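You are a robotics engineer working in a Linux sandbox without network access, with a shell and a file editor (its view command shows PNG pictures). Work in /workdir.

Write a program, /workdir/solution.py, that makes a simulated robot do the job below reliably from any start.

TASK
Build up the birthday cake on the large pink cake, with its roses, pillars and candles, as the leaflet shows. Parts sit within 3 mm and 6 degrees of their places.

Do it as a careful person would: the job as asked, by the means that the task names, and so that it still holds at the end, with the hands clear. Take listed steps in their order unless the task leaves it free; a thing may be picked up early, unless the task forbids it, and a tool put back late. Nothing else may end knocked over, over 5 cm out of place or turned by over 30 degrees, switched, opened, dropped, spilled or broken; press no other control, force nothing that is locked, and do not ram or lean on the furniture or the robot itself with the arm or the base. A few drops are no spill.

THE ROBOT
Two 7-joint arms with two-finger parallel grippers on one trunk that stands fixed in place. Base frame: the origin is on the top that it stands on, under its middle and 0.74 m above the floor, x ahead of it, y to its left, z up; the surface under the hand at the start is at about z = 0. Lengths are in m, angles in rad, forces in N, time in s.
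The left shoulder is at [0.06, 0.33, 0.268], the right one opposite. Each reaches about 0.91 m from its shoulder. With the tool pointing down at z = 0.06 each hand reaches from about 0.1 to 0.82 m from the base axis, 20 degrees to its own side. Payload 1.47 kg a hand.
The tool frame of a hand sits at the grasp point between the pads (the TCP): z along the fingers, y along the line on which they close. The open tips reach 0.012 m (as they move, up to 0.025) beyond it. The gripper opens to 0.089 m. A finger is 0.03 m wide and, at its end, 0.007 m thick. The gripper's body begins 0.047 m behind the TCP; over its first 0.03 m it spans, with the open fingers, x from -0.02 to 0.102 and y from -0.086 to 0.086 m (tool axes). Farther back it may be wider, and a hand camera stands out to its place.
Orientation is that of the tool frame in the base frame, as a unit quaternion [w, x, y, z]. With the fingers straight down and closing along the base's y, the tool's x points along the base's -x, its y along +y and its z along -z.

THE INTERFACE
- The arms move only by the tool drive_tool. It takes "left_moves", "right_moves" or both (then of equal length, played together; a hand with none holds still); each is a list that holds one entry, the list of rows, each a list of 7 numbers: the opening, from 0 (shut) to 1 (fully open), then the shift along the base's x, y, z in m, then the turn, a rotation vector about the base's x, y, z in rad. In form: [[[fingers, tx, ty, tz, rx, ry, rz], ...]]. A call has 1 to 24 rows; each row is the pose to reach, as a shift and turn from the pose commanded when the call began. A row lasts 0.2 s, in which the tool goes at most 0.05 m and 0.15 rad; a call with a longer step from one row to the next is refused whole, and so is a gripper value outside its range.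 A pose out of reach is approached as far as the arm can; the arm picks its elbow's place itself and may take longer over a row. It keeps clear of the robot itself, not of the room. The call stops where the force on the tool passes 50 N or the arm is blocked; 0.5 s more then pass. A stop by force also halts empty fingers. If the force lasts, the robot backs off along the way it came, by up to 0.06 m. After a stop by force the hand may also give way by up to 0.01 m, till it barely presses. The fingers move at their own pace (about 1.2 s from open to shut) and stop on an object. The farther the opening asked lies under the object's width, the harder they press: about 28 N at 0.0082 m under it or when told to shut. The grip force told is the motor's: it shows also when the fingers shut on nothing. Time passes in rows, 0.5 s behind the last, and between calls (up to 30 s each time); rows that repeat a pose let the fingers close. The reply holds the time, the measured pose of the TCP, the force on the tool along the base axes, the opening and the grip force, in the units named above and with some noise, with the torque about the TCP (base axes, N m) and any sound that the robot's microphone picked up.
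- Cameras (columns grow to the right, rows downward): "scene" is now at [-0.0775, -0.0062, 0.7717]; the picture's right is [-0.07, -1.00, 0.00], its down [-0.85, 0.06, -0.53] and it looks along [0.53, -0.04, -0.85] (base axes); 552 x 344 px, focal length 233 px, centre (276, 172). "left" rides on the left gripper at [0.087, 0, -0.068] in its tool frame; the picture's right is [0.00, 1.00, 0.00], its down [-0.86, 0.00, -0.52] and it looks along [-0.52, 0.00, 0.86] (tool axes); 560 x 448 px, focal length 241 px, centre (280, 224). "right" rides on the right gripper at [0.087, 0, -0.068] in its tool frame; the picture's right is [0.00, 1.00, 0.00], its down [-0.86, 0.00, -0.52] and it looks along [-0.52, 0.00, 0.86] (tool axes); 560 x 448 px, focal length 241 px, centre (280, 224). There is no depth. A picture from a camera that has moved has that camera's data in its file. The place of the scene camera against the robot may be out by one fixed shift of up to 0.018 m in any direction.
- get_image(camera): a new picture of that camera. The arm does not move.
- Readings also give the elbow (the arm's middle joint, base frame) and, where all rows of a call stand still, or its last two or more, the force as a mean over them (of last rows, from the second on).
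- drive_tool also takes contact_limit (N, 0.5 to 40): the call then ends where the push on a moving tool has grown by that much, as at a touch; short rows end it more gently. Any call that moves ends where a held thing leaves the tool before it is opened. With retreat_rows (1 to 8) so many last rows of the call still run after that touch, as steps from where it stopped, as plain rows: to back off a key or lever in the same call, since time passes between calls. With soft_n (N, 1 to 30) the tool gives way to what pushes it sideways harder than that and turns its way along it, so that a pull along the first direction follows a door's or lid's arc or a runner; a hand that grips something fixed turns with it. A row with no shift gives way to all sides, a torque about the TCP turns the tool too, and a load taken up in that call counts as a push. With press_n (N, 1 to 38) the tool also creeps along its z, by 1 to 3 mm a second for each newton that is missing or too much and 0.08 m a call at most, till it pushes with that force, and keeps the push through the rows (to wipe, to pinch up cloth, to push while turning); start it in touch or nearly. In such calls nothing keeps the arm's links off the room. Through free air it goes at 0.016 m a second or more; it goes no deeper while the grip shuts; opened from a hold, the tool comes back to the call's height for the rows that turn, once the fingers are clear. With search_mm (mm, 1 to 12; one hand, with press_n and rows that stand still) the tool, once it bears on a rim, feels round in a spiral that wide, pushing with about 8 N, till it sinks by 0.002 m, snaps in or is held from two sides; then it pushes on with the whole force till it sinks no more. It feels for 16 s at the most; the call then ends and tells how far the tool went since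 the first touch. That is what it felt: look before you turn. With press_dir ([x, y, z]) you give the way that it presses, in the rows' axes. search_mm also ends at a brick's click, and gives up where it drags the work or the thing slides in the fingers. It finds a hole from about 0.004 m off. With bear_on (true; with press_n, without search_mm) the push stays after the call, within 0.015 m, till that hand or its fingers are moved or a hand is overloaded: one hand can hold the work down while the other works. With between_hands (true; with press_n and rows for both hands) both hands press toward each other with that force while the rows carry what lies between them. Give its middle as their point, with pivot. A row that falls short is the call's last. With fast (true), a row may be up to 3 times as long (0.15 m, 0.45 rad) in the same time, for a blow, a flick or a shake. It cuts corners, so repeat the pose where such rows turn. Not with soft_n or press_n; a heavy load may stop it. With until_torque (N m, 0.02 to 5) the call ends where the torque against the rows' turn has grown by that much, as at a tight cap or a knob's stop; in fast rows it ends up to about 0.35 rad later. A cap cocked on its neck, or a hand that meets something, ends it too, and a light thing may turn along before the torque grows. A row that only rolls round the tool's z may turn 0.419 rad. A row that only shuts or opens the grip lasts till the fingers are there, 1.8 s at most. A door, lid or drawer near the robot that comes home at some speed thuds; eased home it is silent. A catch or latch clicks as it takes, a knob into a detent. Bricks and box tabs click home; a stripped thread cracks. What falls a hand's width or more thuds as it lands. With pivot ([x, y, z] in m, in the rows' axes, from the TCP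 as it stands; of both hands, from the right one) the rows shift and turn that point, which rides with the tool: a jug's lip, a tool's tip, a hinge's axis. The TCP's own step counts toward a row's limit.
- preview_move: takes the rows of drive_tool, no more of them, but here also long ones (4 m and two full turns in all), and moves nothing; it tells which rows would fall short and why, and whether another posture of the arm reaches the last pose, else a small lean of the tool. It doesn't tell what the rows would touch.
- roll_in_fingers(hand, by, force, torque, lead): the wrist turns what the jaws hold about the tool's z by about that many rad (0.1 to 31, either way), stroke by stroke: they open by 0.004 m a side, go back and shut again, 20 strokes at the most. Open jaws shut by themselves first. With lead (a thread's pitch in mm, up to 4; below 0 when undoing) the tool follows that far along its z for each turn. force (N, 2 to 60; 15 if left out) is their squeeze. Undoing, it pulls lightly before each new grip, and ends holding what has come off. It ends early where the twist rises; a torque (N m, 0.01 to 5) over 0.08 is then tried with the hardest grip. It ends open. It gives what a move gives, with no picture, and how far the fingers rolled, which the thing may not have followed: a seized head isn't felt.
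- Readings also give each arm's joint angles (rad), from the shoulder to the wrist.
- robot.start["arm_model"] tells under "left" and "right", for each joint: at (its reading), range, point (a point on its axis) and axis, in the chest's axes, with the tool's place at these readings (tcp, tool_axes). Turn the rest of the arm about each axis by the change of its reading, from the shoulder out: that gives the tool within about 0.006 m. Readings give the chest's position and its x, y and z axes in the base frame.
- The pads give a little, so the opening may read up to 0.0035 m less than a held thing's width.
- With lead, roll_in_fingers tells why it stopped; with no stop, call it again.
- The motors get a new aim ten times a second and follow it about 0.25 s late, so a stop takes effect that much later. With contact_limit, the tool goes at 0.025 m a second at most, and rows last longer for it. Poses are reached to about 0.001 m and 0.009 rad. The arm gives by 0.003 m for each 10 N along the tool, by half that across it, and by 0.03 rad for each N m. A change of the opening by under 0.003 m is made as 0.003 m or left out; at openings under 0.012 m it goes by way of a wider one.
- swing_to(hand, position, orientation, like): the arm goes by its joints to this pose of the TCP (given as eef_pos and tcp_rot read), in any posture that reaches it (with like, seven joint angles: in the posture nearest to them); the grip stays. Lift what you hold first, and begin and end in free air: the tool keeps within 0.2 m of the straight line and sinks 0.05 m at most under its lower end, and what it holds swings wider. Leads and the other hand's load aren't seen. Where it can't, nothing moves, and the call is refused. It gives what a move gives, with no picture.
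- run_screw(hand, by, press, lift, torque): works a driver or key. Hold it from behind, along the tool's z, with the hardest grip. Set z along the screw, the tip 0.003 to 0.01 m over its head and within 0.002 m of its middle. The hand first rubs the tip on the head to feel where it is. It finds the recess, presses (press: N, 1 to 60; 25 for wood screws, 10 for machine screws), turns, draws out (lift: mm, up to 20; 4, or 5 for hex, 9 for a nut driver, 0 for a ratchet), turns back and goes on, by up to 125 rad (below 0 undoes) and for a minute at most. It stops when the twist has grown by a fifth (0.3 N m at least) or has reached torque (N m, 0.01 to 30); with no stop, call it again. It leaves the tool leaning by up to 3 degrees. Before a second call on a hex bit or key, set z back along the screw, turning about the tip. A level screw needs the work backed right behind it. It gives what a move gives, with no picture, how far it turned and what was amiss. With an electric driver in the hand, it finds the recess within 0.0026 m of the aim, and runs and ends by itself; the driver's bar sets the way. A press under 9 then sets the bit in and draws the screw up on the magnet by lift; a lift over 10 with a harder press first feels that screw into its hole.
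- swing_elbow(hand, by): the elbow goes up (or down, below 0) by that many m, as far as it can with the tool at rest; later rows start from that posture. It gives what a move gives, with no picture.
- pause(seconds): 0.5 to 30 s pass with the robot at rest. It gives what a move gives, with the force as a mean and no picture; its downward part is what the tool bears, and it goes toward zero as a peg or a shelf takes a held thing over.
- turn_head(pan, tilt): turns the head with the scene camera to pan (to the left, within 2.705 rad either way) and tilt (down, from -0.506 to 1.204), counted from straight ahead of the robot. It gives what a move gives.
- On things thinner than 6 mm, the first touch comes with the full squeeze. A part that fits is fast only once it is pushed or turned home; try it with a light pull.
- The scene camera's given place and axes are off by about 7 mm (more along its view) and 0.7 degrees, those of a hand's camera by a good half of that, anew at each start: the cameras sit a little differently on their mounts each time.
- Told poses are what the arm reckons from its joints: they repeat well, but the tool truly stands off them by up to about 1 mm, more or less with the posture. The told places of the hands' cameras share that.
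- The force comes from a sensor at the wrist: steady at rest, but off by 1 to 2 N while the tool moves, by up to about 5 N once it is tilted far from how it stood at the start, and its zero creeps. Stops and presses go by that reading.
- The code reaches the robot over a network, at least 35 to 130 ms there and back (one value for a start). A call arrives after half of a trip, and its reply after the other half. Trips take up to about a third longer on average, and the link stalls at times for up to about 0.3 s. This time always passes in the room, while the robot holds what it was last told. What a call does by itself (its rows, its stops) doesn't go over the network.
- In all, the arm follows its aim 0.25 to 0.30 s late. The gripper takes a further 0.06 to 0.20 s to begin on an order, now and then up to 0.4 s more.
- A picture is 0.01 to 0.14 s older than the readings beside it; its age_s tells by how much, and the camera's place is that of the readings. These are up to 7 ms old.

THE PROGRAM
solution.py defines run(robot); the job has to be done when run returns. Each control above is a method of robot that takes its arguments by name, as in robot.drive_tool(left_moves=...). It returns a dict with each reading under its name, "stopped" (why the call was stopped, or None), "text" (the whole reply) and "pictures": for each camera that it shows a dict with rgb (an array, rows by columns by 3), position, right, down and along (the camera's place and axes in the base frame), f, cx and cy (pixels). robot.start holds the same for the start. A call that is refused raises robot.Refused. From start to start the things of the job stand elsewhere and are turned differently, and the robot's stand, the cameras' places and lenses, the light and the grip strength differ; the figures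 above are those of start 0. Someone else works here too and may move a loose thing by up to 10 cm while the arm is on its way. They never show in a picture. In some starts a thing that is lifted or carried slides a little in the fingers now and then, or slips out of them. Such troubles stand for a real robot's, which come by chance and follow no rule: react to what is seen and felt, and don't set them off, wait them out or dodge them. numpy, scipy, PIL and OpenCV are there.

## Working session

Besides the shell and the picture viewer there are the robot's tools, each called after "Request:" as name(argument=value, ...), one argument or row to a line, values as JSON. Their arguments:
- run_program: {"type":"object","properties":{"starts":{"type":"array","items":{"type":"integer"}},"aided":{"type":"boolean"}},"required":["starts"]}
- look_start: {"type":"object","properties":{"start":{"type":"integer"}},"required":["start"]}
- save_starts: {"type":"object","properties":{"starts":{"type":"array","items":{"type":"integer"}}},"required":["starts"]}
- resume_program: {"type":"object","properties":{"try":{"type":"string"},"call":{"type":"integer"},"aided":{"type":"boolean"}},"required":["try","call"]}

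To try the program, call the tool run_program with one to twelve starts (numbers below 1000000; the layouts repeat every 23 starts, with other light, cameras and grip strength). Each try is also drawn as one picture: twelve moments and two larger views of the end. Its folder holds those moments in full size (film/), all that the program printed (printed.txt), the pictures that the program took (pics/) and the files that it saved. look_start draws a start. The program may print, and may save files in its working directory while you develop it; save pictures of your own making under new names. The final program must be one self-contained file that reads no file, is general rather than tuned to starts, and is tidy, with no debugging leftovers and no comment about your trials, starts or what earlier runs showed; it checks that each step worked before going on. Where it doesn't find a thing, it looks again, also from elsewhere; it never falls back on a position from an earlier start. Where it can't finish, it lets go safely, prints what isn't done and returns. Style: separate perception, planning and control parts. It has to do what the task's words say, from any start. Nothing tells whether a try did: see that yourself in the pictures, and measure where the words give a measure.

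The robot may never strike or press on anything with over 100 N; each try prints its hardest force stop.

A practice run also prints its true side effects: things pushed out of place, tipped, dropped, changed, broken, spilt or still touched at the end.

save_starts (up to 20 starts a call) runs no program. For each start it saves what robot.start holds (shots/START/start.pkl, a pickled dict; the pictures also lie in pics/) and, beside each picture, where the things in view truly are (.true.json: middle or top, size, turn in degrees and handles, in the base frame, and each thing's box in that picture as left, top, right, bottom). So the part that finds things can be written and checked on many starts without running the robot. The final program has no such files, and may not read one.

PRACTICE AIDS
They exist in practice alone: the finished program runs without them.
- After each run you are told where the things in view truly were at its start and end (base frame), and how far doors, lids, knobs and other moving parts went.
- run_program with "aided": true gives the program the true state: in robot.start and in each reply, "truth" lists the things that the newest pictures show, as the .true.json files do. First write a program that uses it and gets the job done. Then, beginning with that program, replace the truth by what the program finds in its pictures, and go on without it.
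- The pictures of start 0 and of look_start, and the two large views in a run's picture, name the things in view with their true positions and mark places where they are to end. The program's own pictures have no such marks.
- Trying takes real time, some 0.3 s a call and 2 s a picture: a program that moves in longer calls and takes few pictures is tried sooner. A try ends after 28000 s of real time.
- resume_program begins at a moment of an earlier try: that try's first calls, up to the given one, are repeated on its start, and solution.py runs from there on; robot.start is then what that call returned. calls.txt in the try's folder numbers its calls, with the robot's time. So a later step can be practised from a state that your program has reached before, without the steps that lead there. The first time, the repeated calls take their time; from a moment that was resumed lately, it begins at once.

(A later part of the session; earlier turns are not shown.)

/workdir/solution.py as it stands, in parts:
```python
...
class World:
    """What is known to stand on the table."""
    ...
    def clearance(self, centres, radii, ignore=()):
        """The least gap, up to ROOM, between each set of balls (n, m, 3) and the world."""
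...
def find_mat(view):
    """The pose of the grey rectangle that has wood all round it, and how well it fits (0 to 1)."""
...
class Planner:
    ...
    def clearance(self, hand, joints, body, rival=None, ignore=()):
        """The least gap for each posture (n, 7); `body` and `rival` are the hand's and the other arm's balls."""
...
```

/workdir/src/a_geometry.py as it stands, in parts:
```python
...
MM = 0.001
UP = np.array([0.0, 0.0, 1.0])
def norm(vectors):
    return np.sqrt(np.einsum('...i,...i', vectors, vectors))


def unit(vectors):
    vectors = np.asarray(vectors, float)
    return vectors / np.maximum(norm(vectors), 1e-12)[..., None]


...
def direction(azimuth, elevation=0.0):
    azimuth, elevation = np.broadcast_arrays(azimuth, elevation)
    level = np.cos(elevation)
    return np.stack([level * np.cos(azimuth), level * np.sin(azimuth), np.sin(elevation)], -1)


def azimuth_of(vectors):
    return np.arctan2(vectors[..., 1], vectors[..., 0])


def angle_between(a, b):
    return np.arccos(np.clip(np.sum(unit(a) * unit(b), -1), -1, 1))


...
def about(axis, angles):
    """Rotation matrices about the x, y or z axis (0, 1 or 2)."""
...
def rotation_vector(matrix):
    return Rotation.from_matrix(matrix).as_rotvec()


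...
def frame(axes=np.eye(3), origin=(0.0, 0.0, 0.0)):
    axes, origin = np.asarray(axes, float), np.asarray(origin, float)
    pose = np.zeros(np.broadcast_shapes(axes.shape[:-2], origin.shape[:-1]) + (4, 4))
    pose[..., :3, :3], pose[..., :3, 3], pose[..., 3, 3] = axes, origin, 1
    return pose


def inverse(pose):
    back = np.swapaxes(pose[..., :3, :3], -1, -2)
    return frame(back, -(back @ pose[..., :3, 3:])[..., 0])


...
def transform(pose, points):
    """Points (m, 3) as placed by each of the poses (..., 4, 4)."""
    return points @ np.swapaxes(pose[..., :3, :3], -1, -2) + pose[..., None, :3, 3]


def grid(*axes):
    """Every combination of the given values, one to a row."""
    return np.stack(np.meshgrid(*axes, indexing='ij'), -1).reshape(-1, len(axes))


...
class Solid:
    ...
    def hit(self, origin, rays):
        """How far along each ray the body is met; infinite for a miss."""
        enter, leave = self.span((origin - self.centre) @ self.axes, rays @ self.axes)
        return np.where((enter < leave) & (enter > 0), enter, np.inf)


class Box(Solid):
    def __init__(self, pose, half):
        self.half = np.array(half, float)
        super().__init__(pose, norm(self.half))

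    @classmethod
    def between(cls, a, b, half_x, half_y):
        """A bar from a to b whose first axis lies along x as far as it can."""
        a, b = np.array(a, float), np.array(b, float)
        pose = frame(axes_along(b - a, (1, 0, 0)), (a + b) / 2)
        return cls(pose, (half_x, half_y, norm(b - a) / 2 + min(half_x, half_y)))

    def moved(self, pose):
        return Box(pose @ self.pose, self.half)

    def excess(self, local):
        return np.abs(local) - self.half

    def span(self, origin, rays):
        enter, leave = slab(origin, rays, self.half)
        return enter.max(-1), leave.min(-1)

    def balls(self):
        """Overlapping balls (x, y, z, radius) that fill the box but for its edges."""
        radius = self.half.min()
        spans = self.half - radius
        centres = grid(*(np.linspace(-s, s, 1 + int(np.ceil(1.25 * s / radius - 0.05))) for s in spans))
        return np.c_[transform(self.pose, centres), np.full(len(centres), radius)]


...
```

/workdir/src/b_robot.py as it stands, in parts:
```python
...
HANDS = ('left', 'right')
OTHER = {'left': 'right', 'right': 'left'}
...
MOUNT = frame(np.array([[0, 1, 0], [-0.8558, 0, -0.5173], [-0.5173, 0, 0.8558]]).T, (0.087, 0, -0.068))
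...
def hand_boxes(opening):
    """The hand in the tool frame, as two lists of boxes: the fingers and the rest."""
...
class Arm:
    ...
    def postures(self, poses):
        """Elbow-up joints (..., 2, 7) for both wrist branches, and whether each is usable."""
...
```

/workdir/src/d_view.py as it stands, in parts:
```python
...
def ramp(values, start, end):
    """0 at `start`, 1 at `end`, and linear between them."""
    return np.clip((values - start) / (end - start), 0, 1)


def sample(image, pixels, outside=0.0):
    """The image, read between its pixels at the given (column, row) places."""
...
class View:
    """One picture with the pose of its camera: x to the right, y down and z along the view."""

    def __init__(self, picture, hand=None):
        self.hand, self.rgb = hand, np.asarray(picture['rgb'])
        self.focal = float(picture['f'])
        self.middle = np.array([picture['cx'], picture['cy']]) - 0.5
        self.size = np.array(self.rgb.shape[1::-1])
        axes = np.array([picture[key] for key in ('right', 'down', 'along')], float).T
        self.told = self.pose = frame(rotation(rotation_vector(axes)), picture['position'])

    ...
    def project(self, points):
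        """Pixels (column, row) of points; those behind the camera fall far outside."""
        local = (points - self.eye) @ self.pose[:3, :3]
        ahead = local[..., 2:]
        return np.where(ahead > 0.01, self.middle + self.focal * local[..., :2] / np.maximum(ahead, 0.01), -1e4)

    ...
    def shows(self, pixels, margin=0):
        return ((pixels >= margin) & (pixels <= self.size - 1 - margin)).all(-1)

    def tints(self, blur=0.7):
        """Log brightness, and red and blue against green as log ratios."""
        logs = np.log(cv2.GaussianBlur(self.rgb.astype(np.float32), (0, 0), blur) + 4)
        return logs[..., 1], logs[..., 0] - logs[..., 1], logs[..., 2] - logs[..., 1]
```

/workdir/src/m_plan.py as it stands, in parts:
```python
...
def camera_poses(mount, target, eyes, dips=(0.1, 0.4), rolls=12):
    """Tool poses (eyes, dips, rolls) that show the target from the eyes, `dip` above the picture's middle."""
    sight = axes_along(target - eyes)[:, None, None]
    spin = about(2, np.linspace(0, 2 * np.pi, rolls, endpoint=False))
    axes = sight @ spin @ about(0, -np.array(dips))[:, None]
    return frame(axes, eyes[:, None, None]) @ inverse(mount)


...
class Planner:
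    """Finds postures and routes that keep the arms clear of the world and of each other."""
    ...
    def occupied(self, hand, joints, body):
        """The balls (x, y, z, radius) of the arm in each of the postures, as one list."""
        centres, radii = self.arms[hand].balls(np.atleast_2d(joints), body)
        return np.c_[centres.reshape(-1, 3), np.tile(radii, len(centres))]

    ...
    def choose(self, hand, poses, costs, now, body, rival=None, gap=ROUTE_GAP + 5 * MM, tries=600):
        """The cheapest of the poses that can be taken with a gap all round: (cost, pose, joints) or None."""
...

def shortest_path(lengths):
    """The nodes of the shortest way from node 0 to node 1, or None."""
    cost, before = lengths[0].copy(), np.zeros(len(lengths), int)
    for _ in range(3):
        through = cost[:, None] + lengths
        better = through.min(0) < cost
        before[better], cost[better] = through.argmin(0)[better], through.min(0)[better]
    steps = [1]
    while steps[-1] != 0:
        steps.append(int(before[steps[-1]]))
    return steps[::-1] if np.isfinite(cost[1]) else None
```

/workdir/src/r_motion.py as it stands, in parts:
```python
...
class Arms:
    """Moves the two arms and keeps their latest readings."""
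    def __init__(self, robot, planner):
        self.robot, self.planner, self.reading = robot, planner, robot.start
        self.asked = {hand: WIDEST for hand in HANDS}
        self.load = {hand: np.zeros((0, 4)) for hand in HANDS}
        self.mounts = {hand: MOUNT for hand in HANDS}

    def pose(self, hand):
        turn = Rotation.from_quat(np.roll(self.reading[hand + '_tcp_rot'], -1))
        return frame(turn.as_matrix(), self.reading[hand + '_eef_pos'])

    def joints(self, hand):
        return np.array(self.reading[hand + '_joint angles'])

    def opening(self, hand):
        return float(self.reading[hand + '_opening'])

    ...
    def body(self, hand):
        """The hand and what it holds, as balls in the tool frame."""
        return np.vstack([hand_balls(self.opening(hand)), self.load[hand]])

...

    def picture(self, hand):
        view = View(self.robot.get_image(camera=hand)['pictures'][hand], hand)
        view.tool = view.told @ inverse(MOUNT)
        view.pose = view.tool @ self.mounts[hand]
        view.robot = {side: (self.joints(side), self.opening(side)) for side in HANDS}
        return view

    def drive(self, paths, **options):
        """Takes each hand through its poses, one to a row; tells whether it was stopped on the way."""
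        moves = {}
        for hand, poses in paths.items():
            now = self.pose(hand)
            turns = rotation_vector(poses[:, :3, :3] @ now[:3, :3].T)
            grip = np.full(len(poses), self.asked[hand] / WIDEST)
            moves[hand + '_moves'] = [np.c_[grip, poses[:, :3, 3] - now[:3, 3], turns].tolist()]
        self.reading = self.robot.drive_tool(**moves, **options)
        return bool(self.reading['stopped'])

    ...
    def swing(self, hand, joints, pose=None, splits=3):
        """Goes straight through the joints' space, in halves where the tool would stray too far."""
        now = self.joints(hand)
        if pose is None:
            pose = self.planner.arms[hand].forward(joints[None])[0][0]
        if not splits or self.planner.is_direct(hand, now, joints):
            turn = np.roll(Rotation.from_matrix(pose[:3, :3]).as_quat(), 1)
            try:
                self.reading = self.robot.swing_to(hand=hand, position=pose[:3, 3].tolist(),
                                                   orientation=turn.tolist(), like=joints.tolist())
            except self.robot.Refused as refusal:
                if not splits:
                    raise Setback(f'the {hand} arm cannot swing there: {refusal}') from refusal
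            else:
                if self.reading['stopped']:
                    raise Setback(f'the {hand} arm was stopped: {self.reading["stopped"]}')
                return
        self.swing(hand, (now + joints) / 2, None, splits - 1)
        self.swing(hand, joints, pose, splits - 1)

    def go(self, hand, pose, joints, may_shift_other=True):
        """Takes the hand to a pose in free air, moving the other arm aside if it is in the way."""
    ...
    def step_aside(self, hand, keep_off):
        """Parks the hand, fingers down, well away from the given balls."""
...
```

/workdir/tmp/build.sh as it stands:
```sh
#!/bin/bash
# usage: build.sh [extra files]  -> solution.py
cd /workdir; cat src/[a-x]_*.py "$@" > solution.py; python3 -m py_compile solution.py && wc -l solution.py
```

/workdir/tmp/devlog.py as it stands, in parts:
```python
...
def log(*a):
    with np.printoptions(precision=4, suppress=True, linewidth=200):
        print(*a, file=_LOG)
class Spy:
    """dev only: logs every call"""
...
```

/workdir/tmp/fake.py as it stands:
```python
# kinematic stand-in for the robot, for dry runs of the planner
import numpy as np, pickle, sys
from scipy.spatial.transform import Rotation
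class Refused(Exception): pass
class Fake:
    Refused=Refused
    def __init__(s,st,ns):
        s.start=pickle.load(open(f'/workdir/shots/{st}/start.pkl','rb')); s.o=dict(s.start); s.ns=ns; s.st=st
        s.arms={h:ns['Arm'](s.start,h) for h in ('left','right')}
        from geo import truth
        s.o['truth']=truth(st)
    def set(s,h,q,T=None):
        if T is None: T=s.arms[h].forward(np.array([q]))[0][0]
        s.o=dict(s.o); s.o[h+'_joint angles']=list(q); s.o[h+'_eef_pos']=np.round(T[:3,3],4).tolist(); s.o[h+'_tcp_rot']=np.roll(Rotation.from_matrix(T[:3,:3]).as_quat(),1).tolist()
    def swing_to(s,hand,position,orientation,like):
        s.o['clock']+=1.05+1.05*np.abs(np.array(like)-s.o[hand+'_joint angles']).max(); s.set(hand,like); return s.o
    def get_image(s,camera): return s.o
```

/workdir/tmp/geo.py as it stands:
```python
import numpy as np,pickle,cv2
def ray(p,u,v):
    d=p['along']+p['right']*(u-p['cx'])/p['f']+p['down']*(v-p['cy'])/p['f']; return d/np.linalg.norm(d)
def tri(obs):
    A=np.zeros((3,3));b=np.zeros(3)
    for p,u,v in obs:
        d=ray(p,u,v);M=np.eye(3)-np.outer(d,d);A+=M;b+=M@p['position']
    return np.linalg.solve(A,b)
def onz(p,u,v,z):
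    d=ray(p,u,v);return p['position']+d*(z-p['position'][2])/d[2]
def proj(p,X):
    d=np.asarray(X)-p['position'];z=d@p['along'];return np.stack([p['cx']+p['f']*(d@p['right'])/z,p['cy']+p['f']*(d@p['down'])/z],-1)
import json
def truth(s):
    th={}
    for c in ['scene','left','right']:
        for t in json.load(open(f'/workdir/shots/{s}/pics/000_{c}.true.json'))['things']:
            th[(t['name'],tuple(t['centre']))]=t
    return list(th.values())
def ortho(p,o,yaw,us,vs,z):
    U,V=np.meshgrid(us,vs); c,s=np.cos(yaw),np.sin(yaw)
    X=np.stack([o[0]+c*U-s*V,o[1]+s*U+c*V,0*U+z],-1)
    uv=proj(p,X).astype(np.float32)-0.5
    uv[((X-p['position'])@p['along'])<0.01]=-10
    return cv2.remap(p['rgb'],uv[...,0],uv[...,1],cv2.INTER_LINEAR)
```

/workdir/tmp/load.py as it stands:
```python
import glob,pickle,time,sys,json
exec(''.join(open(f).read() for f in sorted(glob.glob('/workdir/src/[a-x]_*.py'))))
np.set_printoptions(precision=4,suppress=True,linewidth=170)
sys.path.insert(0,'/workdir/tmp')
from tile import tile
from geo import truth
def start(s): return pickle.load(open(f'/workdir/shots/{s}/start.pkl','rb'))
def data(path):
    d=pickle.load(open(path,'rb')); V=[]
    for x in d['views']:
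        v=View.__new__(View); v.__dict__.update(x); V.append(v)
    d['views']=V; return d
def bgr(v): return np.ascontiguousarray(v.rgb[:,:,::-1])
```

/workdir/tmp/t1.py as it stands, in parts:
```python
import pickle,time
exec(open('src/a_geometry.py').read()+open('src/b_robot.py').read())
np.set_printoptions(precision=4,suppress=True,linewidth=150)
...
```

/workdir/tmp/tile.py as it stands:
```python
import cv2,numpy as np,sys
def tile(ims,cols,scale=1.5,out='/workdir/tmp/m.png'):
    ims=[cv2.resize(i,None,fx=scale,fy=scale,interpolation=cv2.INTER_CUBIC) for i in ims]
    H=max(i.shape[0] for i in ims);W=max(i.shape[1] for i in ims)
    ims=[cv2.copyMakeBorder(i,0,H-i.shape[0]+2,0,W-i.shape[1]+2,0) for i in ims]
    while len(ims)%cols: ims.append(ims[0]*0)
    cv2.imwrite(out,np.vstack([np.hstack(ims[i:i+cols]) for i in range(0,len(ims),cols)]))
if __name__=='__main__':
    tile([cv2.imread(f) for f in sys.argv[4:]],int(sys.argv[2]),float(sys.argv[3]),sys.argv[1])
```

View /workdir/tmp/m.png

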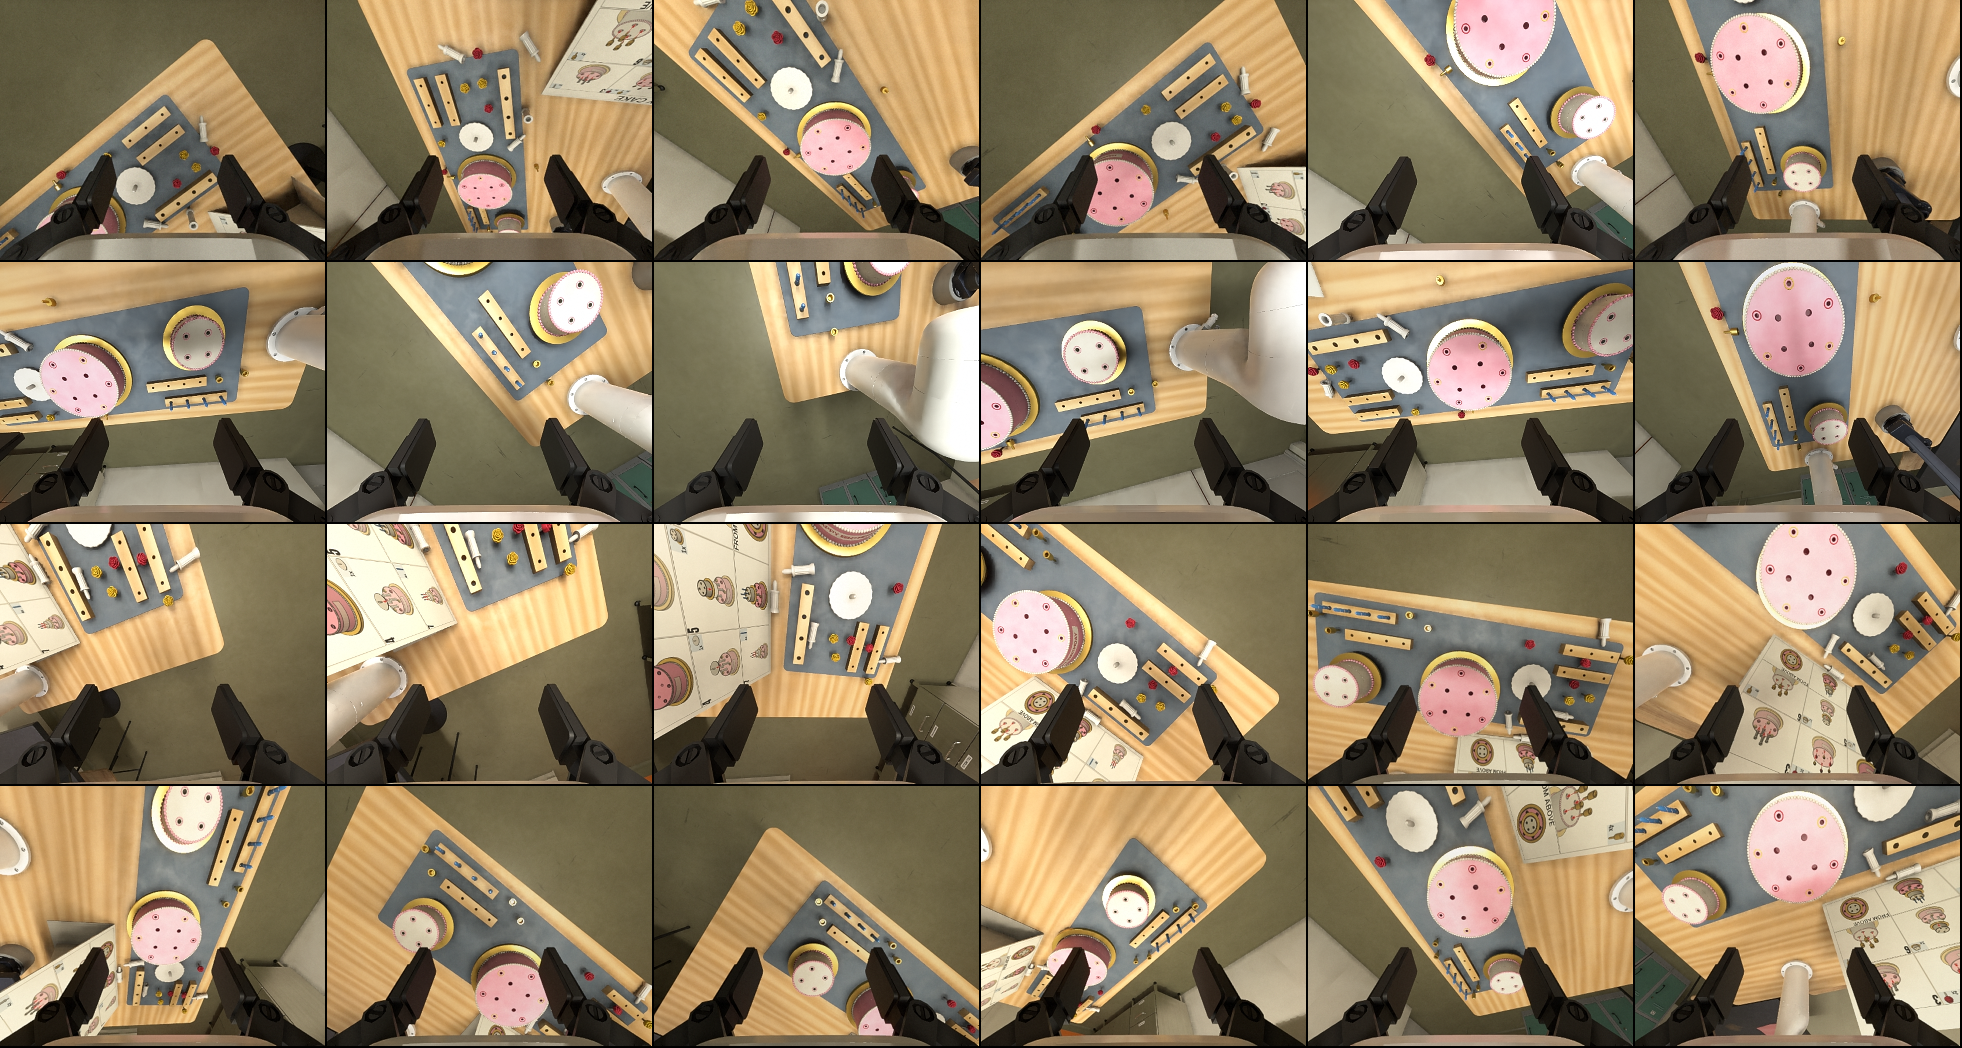

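```bash
cd /workdir && cat > tmp/t4.py <<'EOF'
exec(open('tmp/load.py').read())
ims=[]
for s,idx in ((7,(4,10,14)),(2,(3,11,14)),(0,(5,10,15))):
    d=data(f'runs/010_start{s}/data.pkl')
    T=[t for t in truth(s) if 'large' in t['name']][0]
    for i in idx:
        v=d['views'][i]; ax=np.arange(-0.105,0.105,0.0005)
        P=transform(frame(about(2,np.radians(T['yaw'])),(*T['centre'][:2],0.087)),grid(ax,ax,[0])).reshape(len(ax),-1,3)
        ims.append(sample(bgr(v),v.project(P)))
for s,idx in ((7,(6,7,9)),):
    d=data(f'runs/010_start{s}/data.pkl')
    T=[t for t in truth(s) if 'small' in t['name']][0]
    for i in idx:
        v=d['views'][i]; ax=np.arange(-0.105,0.105,0.0005)*0.7
        P=transform(frame(about(2,np.radians(T['yaw'])),(*T['centre'][:2],0.093)),grid(ax,ax,[0])).reshape(len(ax),-1,3)
        ims.append(sample(bgr(v),v.project(P)))
tile(ims,4,1)
EOF
python3 tmp/t4.py
```

```text
(no output)
```

View /workdir/tmp/m.png

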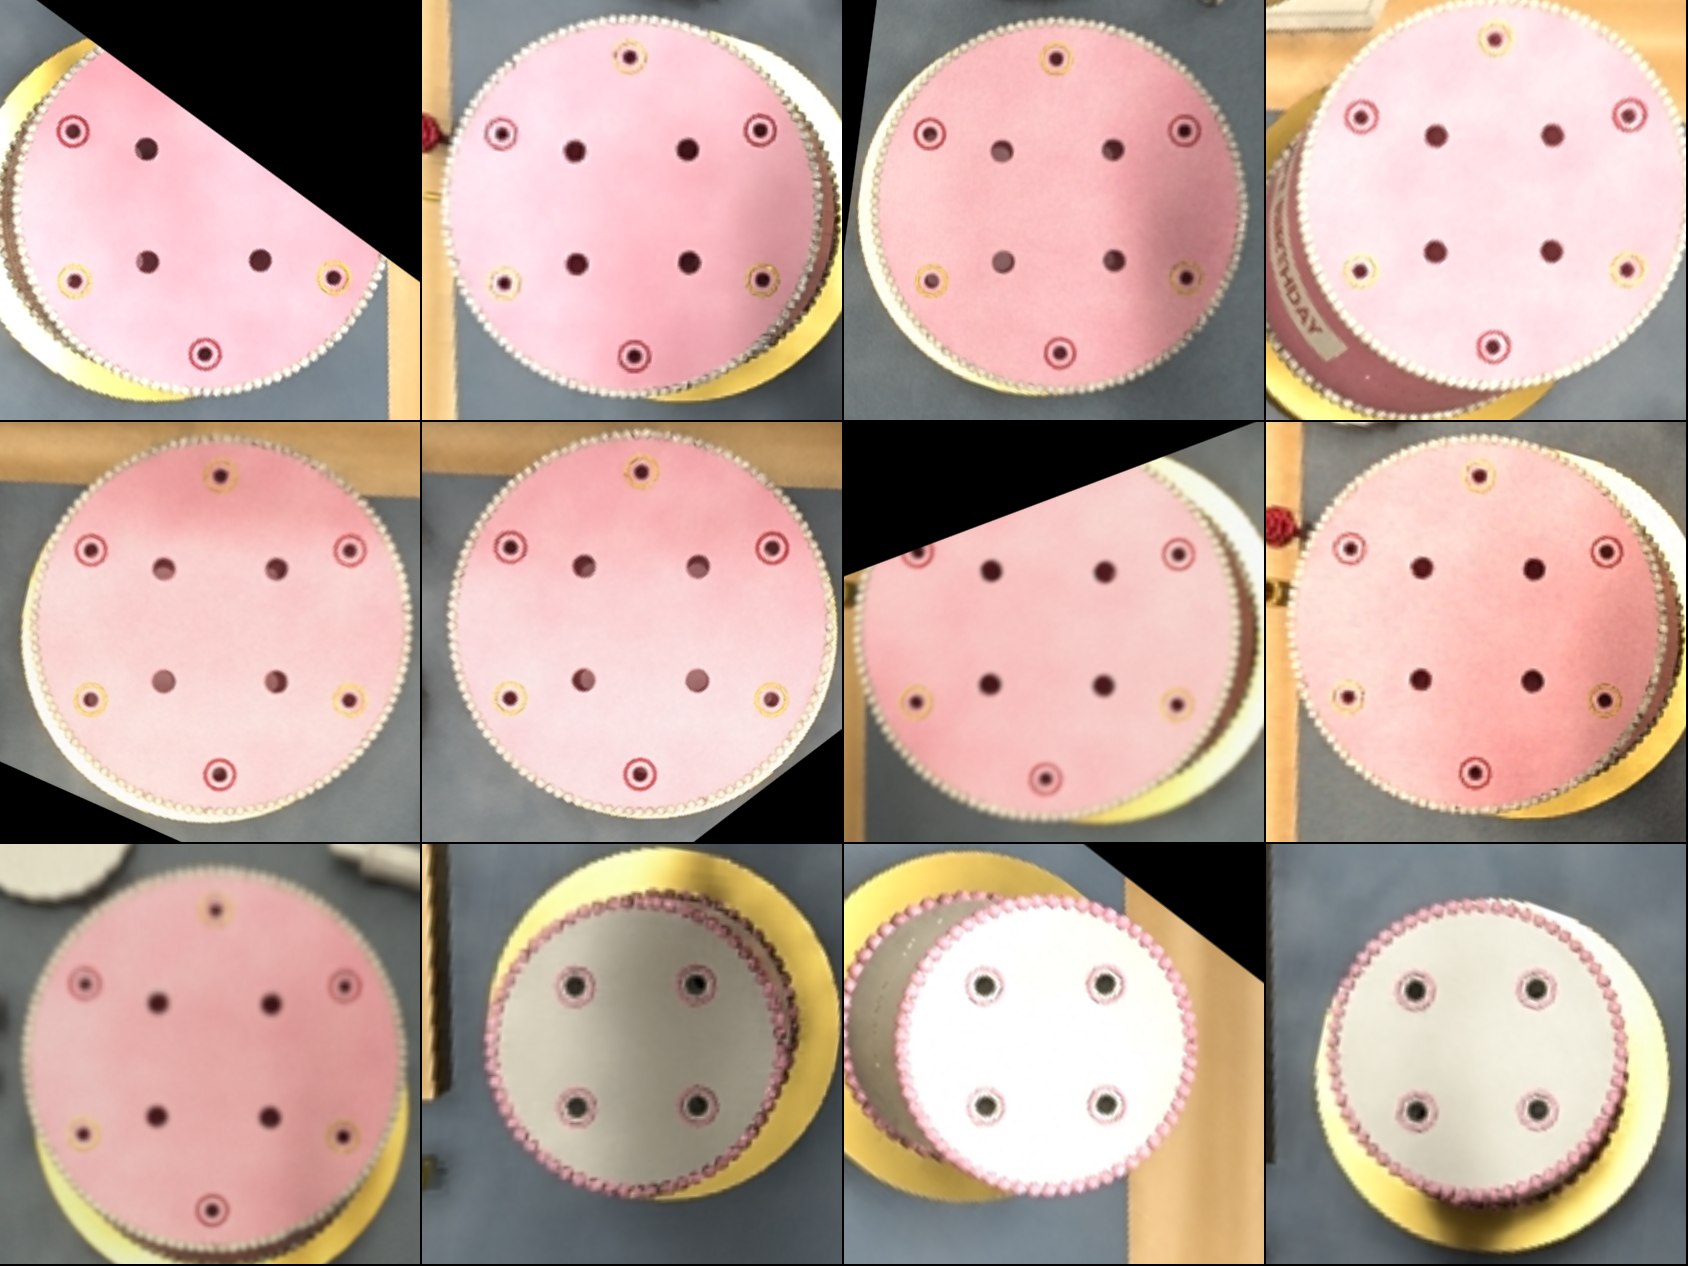

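```bash
cd /workdir && python3 - <<'EOF'
p='src/a_geometry.py'; s=open(p).read()
s=s.replace('''class Box(Solid):''','''class Ball(Solid):
    def __init__(self, centre, radius):
        super().__init__(frame(origin=centre), radius)

    def excess(self, local):
        return norm(local)[..., None] - self.reach

    def span(self, origin, rays):
        middle = -(rays @ origin)
        half = np.sqrt(np.maximum(middle ** 2 - origin @ origin + self.reach ** 2, 0))
        return middle - half, middle + half


class Box(Solid):''')
open(p,'w').write(s)
p='src/b_robot.py'; s=open(p).read()
s=s.rstrip('\n')+'''

    def solids(self, joints, tool, opening):
        """The arm and its hand as solids, to tell what they hide."""
        centres, radii = self.balls(joints[None], np.zeros((0, 4)))
        balls = np.vstack([self.column, np.c_[centres[0], radii]])
        return [Ball(ball[:3], ball[3]) for ball in balls] + [box.moved(tool) for box in sum(hand_boxes(opening), [])]


'''
open(p,'w').write(s)
p='src/d_view.py'; s=open(p).read()
s=s.replace('''    def __init__(self, picture, hand=None):
        self.hand, self.rgb = hand, np.asarray(picture['rgb'])''','''    def __init__(self, picture, hand=None):
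        self.hand, self.rgb, self.robot = hand, np.asarray(picture['rgb']), []''')
s=s.replace('''    def tints(''','''    def screen(self, solids):
        """How far each pixel sees before it meets one of the solids, erring on the near side."""
        columns, rows = (np.arange(0.5, size, 2) for size in self.size)
        rays = self.rays(np.stack(np.meshgrid(columns, rows), -1))
        depth = np.full(rays.shape[:2], 9.0, np.float32)
        for solid in solids:
            local = (solid.centre - self.eye) @ self.pose[:3, :3]
            if local[2] + solid.reach < 0.02:
                continue
            ahead = np.maximum(local[2] + np.array([-1, 1]) * solid.reach, 0.01)[:, None, None]
            corners = self.middle + self.focal * (local[:2] + np.array([[-1], [1]]) * solid.reach) / ahead
            low, high = (np.clip(end / 2, 0, 1e4).astype(int) for end in (corners.min((0, 1)), corners.max((0, 1)) + 3))
            window = np.s_[low[1]:high[1], low[0]:high[0]]
            depth[window] = np.minimum(depth[window], solid.hit(self.eye, rays[window]))
        return cv2.resize(cv2.erode(depth, np.ones((3, 3))), tuple(self.size), interpolation=cv2.INTER_NEAREST)

    def sees(self, points, screen, slack=3 * MM):
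        """Whether points lie in the picture with nothing of the screen before them."""
        pixels = self.project(points)
        column, row = np.moveaxis(np.clip(np.round(pixels), 0, self.size - 1).astype(int), -1, 0)
        return self.shows(pixels, 2) & (screen[row, column] > norm(points - self.eye) - slack)

    def tints(''')
open(p,'w').write(s)
p='src/m_plan.py'; s=open(p).read()
s=s.replace('''def shortest_path(''','''class Coverage:
    """Picks views, one after the other, that show a patch of the table from several sides."""

    def __init__(self, planner, mounts, points, heights, blockers=()):
        self.planner, self.points, self.blockers = planner, points, blockers
        self.seen = []
        self.options = {}
        middle = points.mean(0)
        for hand in HANDS:
            targets = points[planner.random.integers(len(points), size=110)]
            eyes = targets + planner.random.normal(0, 0.07, targets.shape)
            eyes[:, 2] = planner.random.uniform(*heights, len(eyes))
            poses = np.concatenate([camera_poses(mounts[hand], target + (middle - target) * 0.15, eye[None], [0.3], 10)
                                    for target, eye in zip(targets, eyes)]).reshape(-1, 4, 4)
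            poses = poses[planner.arms[hand].postures(poses)[1].any(-1)]
            self.options[hand] = poses, *self.sight(poses @ mounts[hand])

    def sight(self, cameras):
        """How well each camera shows each point past the fingers, and along which ray."""
        rays = self.points - cameras[:, None, :3, 3]
        local, distance, rays = rays @ cameras[:, :3, :3], norm(rays), unit(rays)
        across, down = np.moveaxis(local[..., :2] / np.maximum(local[..., 2:], 1e-3), -1, 0)
        shown = (down > -0.82) & (((np.abs(across) < 1.05) & (down < 0.14)) | ((np.abs(across) < 0.28) & (down < 0.6)))
        for solid in self.blockers:
            shown &= np.array([solid.hit(camera[:3, 3], ray) for camera, ray in zip(cameras, rays)]) > distance
        return shown * np.minimum(0.38 / distance, 1) ** 2 * ramp(-rays[..., 2], 0.4, 0.7), rays

    def note(self, camera):
        self.seen.append([x[0] for x in self.sight(camera[None])])

    def next_view(self, hand, now, body):
        """The best view for this hand, as Planner.choose gives it."""
        poses, gain, rays = self.options[hand]
        for earlier, earlier_rays in self.seen:
            alike = ramp(np.einsum('nmi,mi->nm', rays, earlier_rays), 0.85, 0.98)
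            gain = gain * (1 - np.sqrt(earlier) * (0.45 + 0.5 * alike))
        far = np.maximum(norm(poses[:, :3, 3] - self.planner.arms[OTHER[hand]].shoulder), 0.1)
        near = norm(poses[:, :3, 3] - self.planner.arms[hand].shoulder)
        return self.planner.choose(hand, poses, near / far * 0.5 - 5 * np.log(gain.mean(1) + 1e-4), now, body)


def shortest_path(''')
open(p,'w').write(s)
p='src/r_motion.py'; s=open(p).read()
a=s.index("    def picture("); b=s.index("    def drive(")
s=s[:a]+'''    def picture(self, hand):
        """A picture from a hand, or from the head for None, once the arms have come to rest."""
        if not self.rested:
            self.rest()
        camera = hand or 'scene'
        view = View(self.robot.get_image(camera=camera)['pictures'][camera], hand)
        if hand:
            view.tool = view.told @ inverse(MOUNT)
            view.pose = view.tool @ self.mounts[hand]
        for side in HANDS:
            view.robot += self.planner.arms[side].solids(self.joints(side), self.pose(side), self.opening(side))
        return view

    def rest(self):
        self.reading, self.rested = self.robot.pause(seconds=0.5), True

'''+s[b:]
s=s.replace("        self.asked = {","        self.rested = False\n        self.asked = {")
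s=s.replace("        self.reading = self.robot.drive_tool(**moves, **options)","        self.reading, self.rested = self.robot.drive_tool(**moves, **options), False")
s=s.replace("""            try:
                self.reading = self.robot.swing_to""","""            self.rested = False
            try:
                self.reading = self.robot.swing_to""")
open(p,'w').write(s)
EOF
cat > tmp/exp_survey.py <<'EOF'
def pack(v, **kw):
    d = dict(vars(v)); d['robot'] = [(type(s).__name__, s.pose, s.half if isinstance(s, Box) else s.reach) for s in v.robot]; d.update(kw); return d
def run(robot):
    robot = Spy(robot)
    world = World(); planner = Planner(robot.start, world); arms = Arms(robot, planner)
    mat, fit = find_mat(View(robot.start['pictures']['scene']))
    log('mat', mat[:3, 3], fit)
    data = {'start': robot.start, 'mat': mat, 'views': []}
    world.floor = 0.255
    def snap(h, tag):
        v = arms.picture(h); data['views'].append(pack(v, tag=tag, truth=robot.truth))
        if h: log('pic', tag, (v.tool[:3, 3] - arms.pose(h)[:3, 3]) * 1000, rotation_vector(v.tool[:3, :3] @ arms.pose(h)[:3, :3].T))
        return v
    def visit(hands, target, eye, tag, spread=0.05, roll=None):
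        offs = grid(*[np.arange(-2, 3) * spread] * 2, [0, 0.04, 0.1, 0.16])
        for h in hands:
            poses = camera_poses(MOUNT, target, eye + offs)
            costs = (norm(offs) * 8)[:, None, None] + 0 * poses[..., 0, 0]
            if roll is not None: costs = costs + 2 * angle_between(poses[..., :3, 0], direction(roll))
            f = planner.choose(h, poses.reshape(-1, 4, 4), costs.ravel(), arms.joints(h), arms.body(h))
        try:
            arms.go(h, *f[1:]); snap(h, tag)
        except Setback as e: log('SETBACK', e)
    points = transform(mat, grid(np.arange(-0.52, 0.53, 0.04), np.arange(-0.24, 0.25, 0.04), [0.01]))
    points = points[np.min([norm((points - planner.arms[h].shoulder)[:, :2]) for h in HANDS], 0) > 0.1]
    cover = Coverage(planner, arms.mounts, points, (0.34, 0.45))
    for i in range(10):
        found = {h: cover.next_view(h, arms.joints(h), arms.body(h)) for h in HANDS}
        h = min((h for h in HANDS if found[h]), key=lambda h: found[h][0])
        log('view', h, found[h][0])
        try:
            arms.go(h, *found[h][1:]); snap(h, 'survey')
        except Setback as e: log('SETBACK', e)
        cover.note(found[h][1] @ MOUNT)
    T = [t for d in data['views'] for t in d['truth'] if 'large' in t['name']][-1]
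    c = np.array([*T['centre'][:2], 0.087])
    for h in HANDS:
        az = azimuth_of(c - planner.arms[h].shoulder)
        for k, (a, r) in enumerate([(-1.7, 0.12), (0, 0.03), (1.7, 0.12)]):
            visit([h], c, c + direction(az + a) * r + UP * 0.25, 'calib', 0.02, az + a)
    arms.step_aside('right', arms.occupied('left'))
    snap(None, 'scene')
    pickle.dump(data, open('data.pkl', 'wb'))
EOF
cat >> tmp/fake.py <<'EOF'
    def pause(s,seconds): return s.o
EOF
python3 - <<'EOF'
p='/workdir/tmp/load.py'; s=open(p).read()
s=s.replace("v.__dict__.update(x); V.append(v)","v.__dict__.update(x); V.append(v)\n        v.robot=[Box(p,h) if n=='Box' else Ball(p[:3,3],h) for n,p,h in v.robot] if isinstance(v.robot,list) else []")
open(p,'w').write(s)
EOF
tmp/build.sh tmp/devlog.py tmp/exp_survey.py; cd tmp;  python3 -c "
import sys,time
ns={}; exec(open('../solution.py').read(),ns)
from fake import Fake
for st in range(0,20,2):
    t=time.time(); ns['log']('START',st); ns['run'](Fake(st,ns)); print(round(time.time()-t,1),end=' ')
"; grep "START\|SETB\|no view" log.txt | grep -B1 "SETB\|no view"; grep "^view" log.txt | head -10; rm log.txt data.pkl
```

```text
923 solution.py
1.9 1.8 1.7 1.7 2.3 1.7 1.8 1.8 1.8 2.5 START 0
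SETBACK no place to park the left arm
--
START 8
SETBACK no free way for the left arm
--
START 14
SETBACK no free way for the left arm
--
START 18
SETBACK no place to park the left arm
SETBACK no free way for the left arm
view right 5.479214355273367
view left 6.858719144057158
view right 8.042965510524644
view left 9.245200481112894
view right 11.399661863916547
view right 13.09372995093413
view right 14.256926825448078
view left 15.072530467086295
view right 17.10520944313034
view right 18.443366805156227
```

```bash
cd /workdir/tmp; cat > t5.py <<'EOF'
import sys,time,numpy as np
np.set_printoptions(precision=3,suppress=True,linewidth=170)
ns={}; exec(open('../solution.py').read(),ns)
from fake import Fake
A=ns['Arms']; go=A.go
def g(s,hand,pose,joints,may_shift_other=True):
    try: go(s,hand,pose,joints,may_shift_other)
    except ns['Setback'] as e:
        o=ns['OTHER'][hand]; b=s.body(hand); r=s.occupied(o)
        print(e,'|',hand,s.pose(hand)[:3,3],s.joints(hand),'->',pose[:3,3],joints,'other',s.pose(o)[:3,3],s.planner.clearance(hand,np.array([s.joints(hand),joints]),b,r),s.planner.clearance(hand,np.array([s.joints(hand),joints]),b)); raise
A.go=g
for st in (0,8,14,18):
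    print(st); ns['run'](Fake(st,ns))
EOF
python3 t5.py; rm log.txt data.pkl
```

```text
0
no place to park the left arm | right [ 0.688 -0.057  0.35 ] [0.396 0.697 0.    0.758 0.039 1.482 0.072] -> [0.255 0.269 0.291] [ 1.263  0.551  0.     1.114 -0.017  1.447 -0.958] other [0.336 0.305 0.301] [ 0.03  -0.028] [0.03  0.022]
8
no free way for the left arm | left [0.437 0.308 0.3  ] [-0.028 -0.386  0.     2.233  0.158  1.25   0.868] -> [-0.041  0.149  0.331] [ 2.171 -0.886  0.     2.429 -0.078  1.663 -1.878] other [ 0.383 -0.466  0.33 ] [0.025 0.018] [0.025 0.018]
14
no free way for the left arm | left [0.243 0.063 0.312] [ 0.912 -0.607  0.     2.367  0.087  1.297 -1.921] -> [-0.058  0.152  0.331] [ 2.245 -0.859  0.     2.416 -0.073  1.653 -1.804] other [ 0.51 -0.33  0.42] [0.03 0.02] [0.03 0.02]
18
no place to park the left arm | right [ 0.698 -0.219  0.329] [ 0.118  0.601  0.     0.946  0.144  1.507 -0.206] -> [0.25  0.274 0.291] [ 1.274  0.563  0.     1.095 -0.021  1.45  -0.948] other [ 0.373 -0.021  0.292] [ 0.03  -0.102] [0.03  0.022]
no free way for the left arm | left [ 0.373 -0.021  0.292] [ 0.844 -0.146  0.     2.057 -0.003  1.078 -1.348] -> [-0.083  0.151  0.323] [ 2.38  -0.676  0.     2.328 -0.121  1.706 -2.277] other [ 0.51 -0.33  0.42] [0.017 0.021] [0.017 0.021]
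```

```bash
cd /workdir && python3 - <<'EOF'
p='src/m_plan.py'; s=open(p).read()
s=s.replace("""            poses = poses[planner.arms[hand].postures(poses)[1].any(-1)]
""","""            places = poses[:, :3, 3]
            roomy = (places[:, 0] > 0.15) & (norm((places - planner.arms[OTHER[hand]].shoulder)[:, :2]) > 0.32)
            poses = poses[roomy & planner.arms[hand].postures(poses)[1].any(-1)]
""")
open(p,'w').write(s)
EOF
tmp/build.sh tmp/devlog.py tmp/exp_survey.py; cd tmp; sed -i 's/in (0,8,14,18)/in range(20)/; s/print(st); //' t5.py; python3 t5.py;  rm log.txt data.pkl
```

```text
925 solution.py
```

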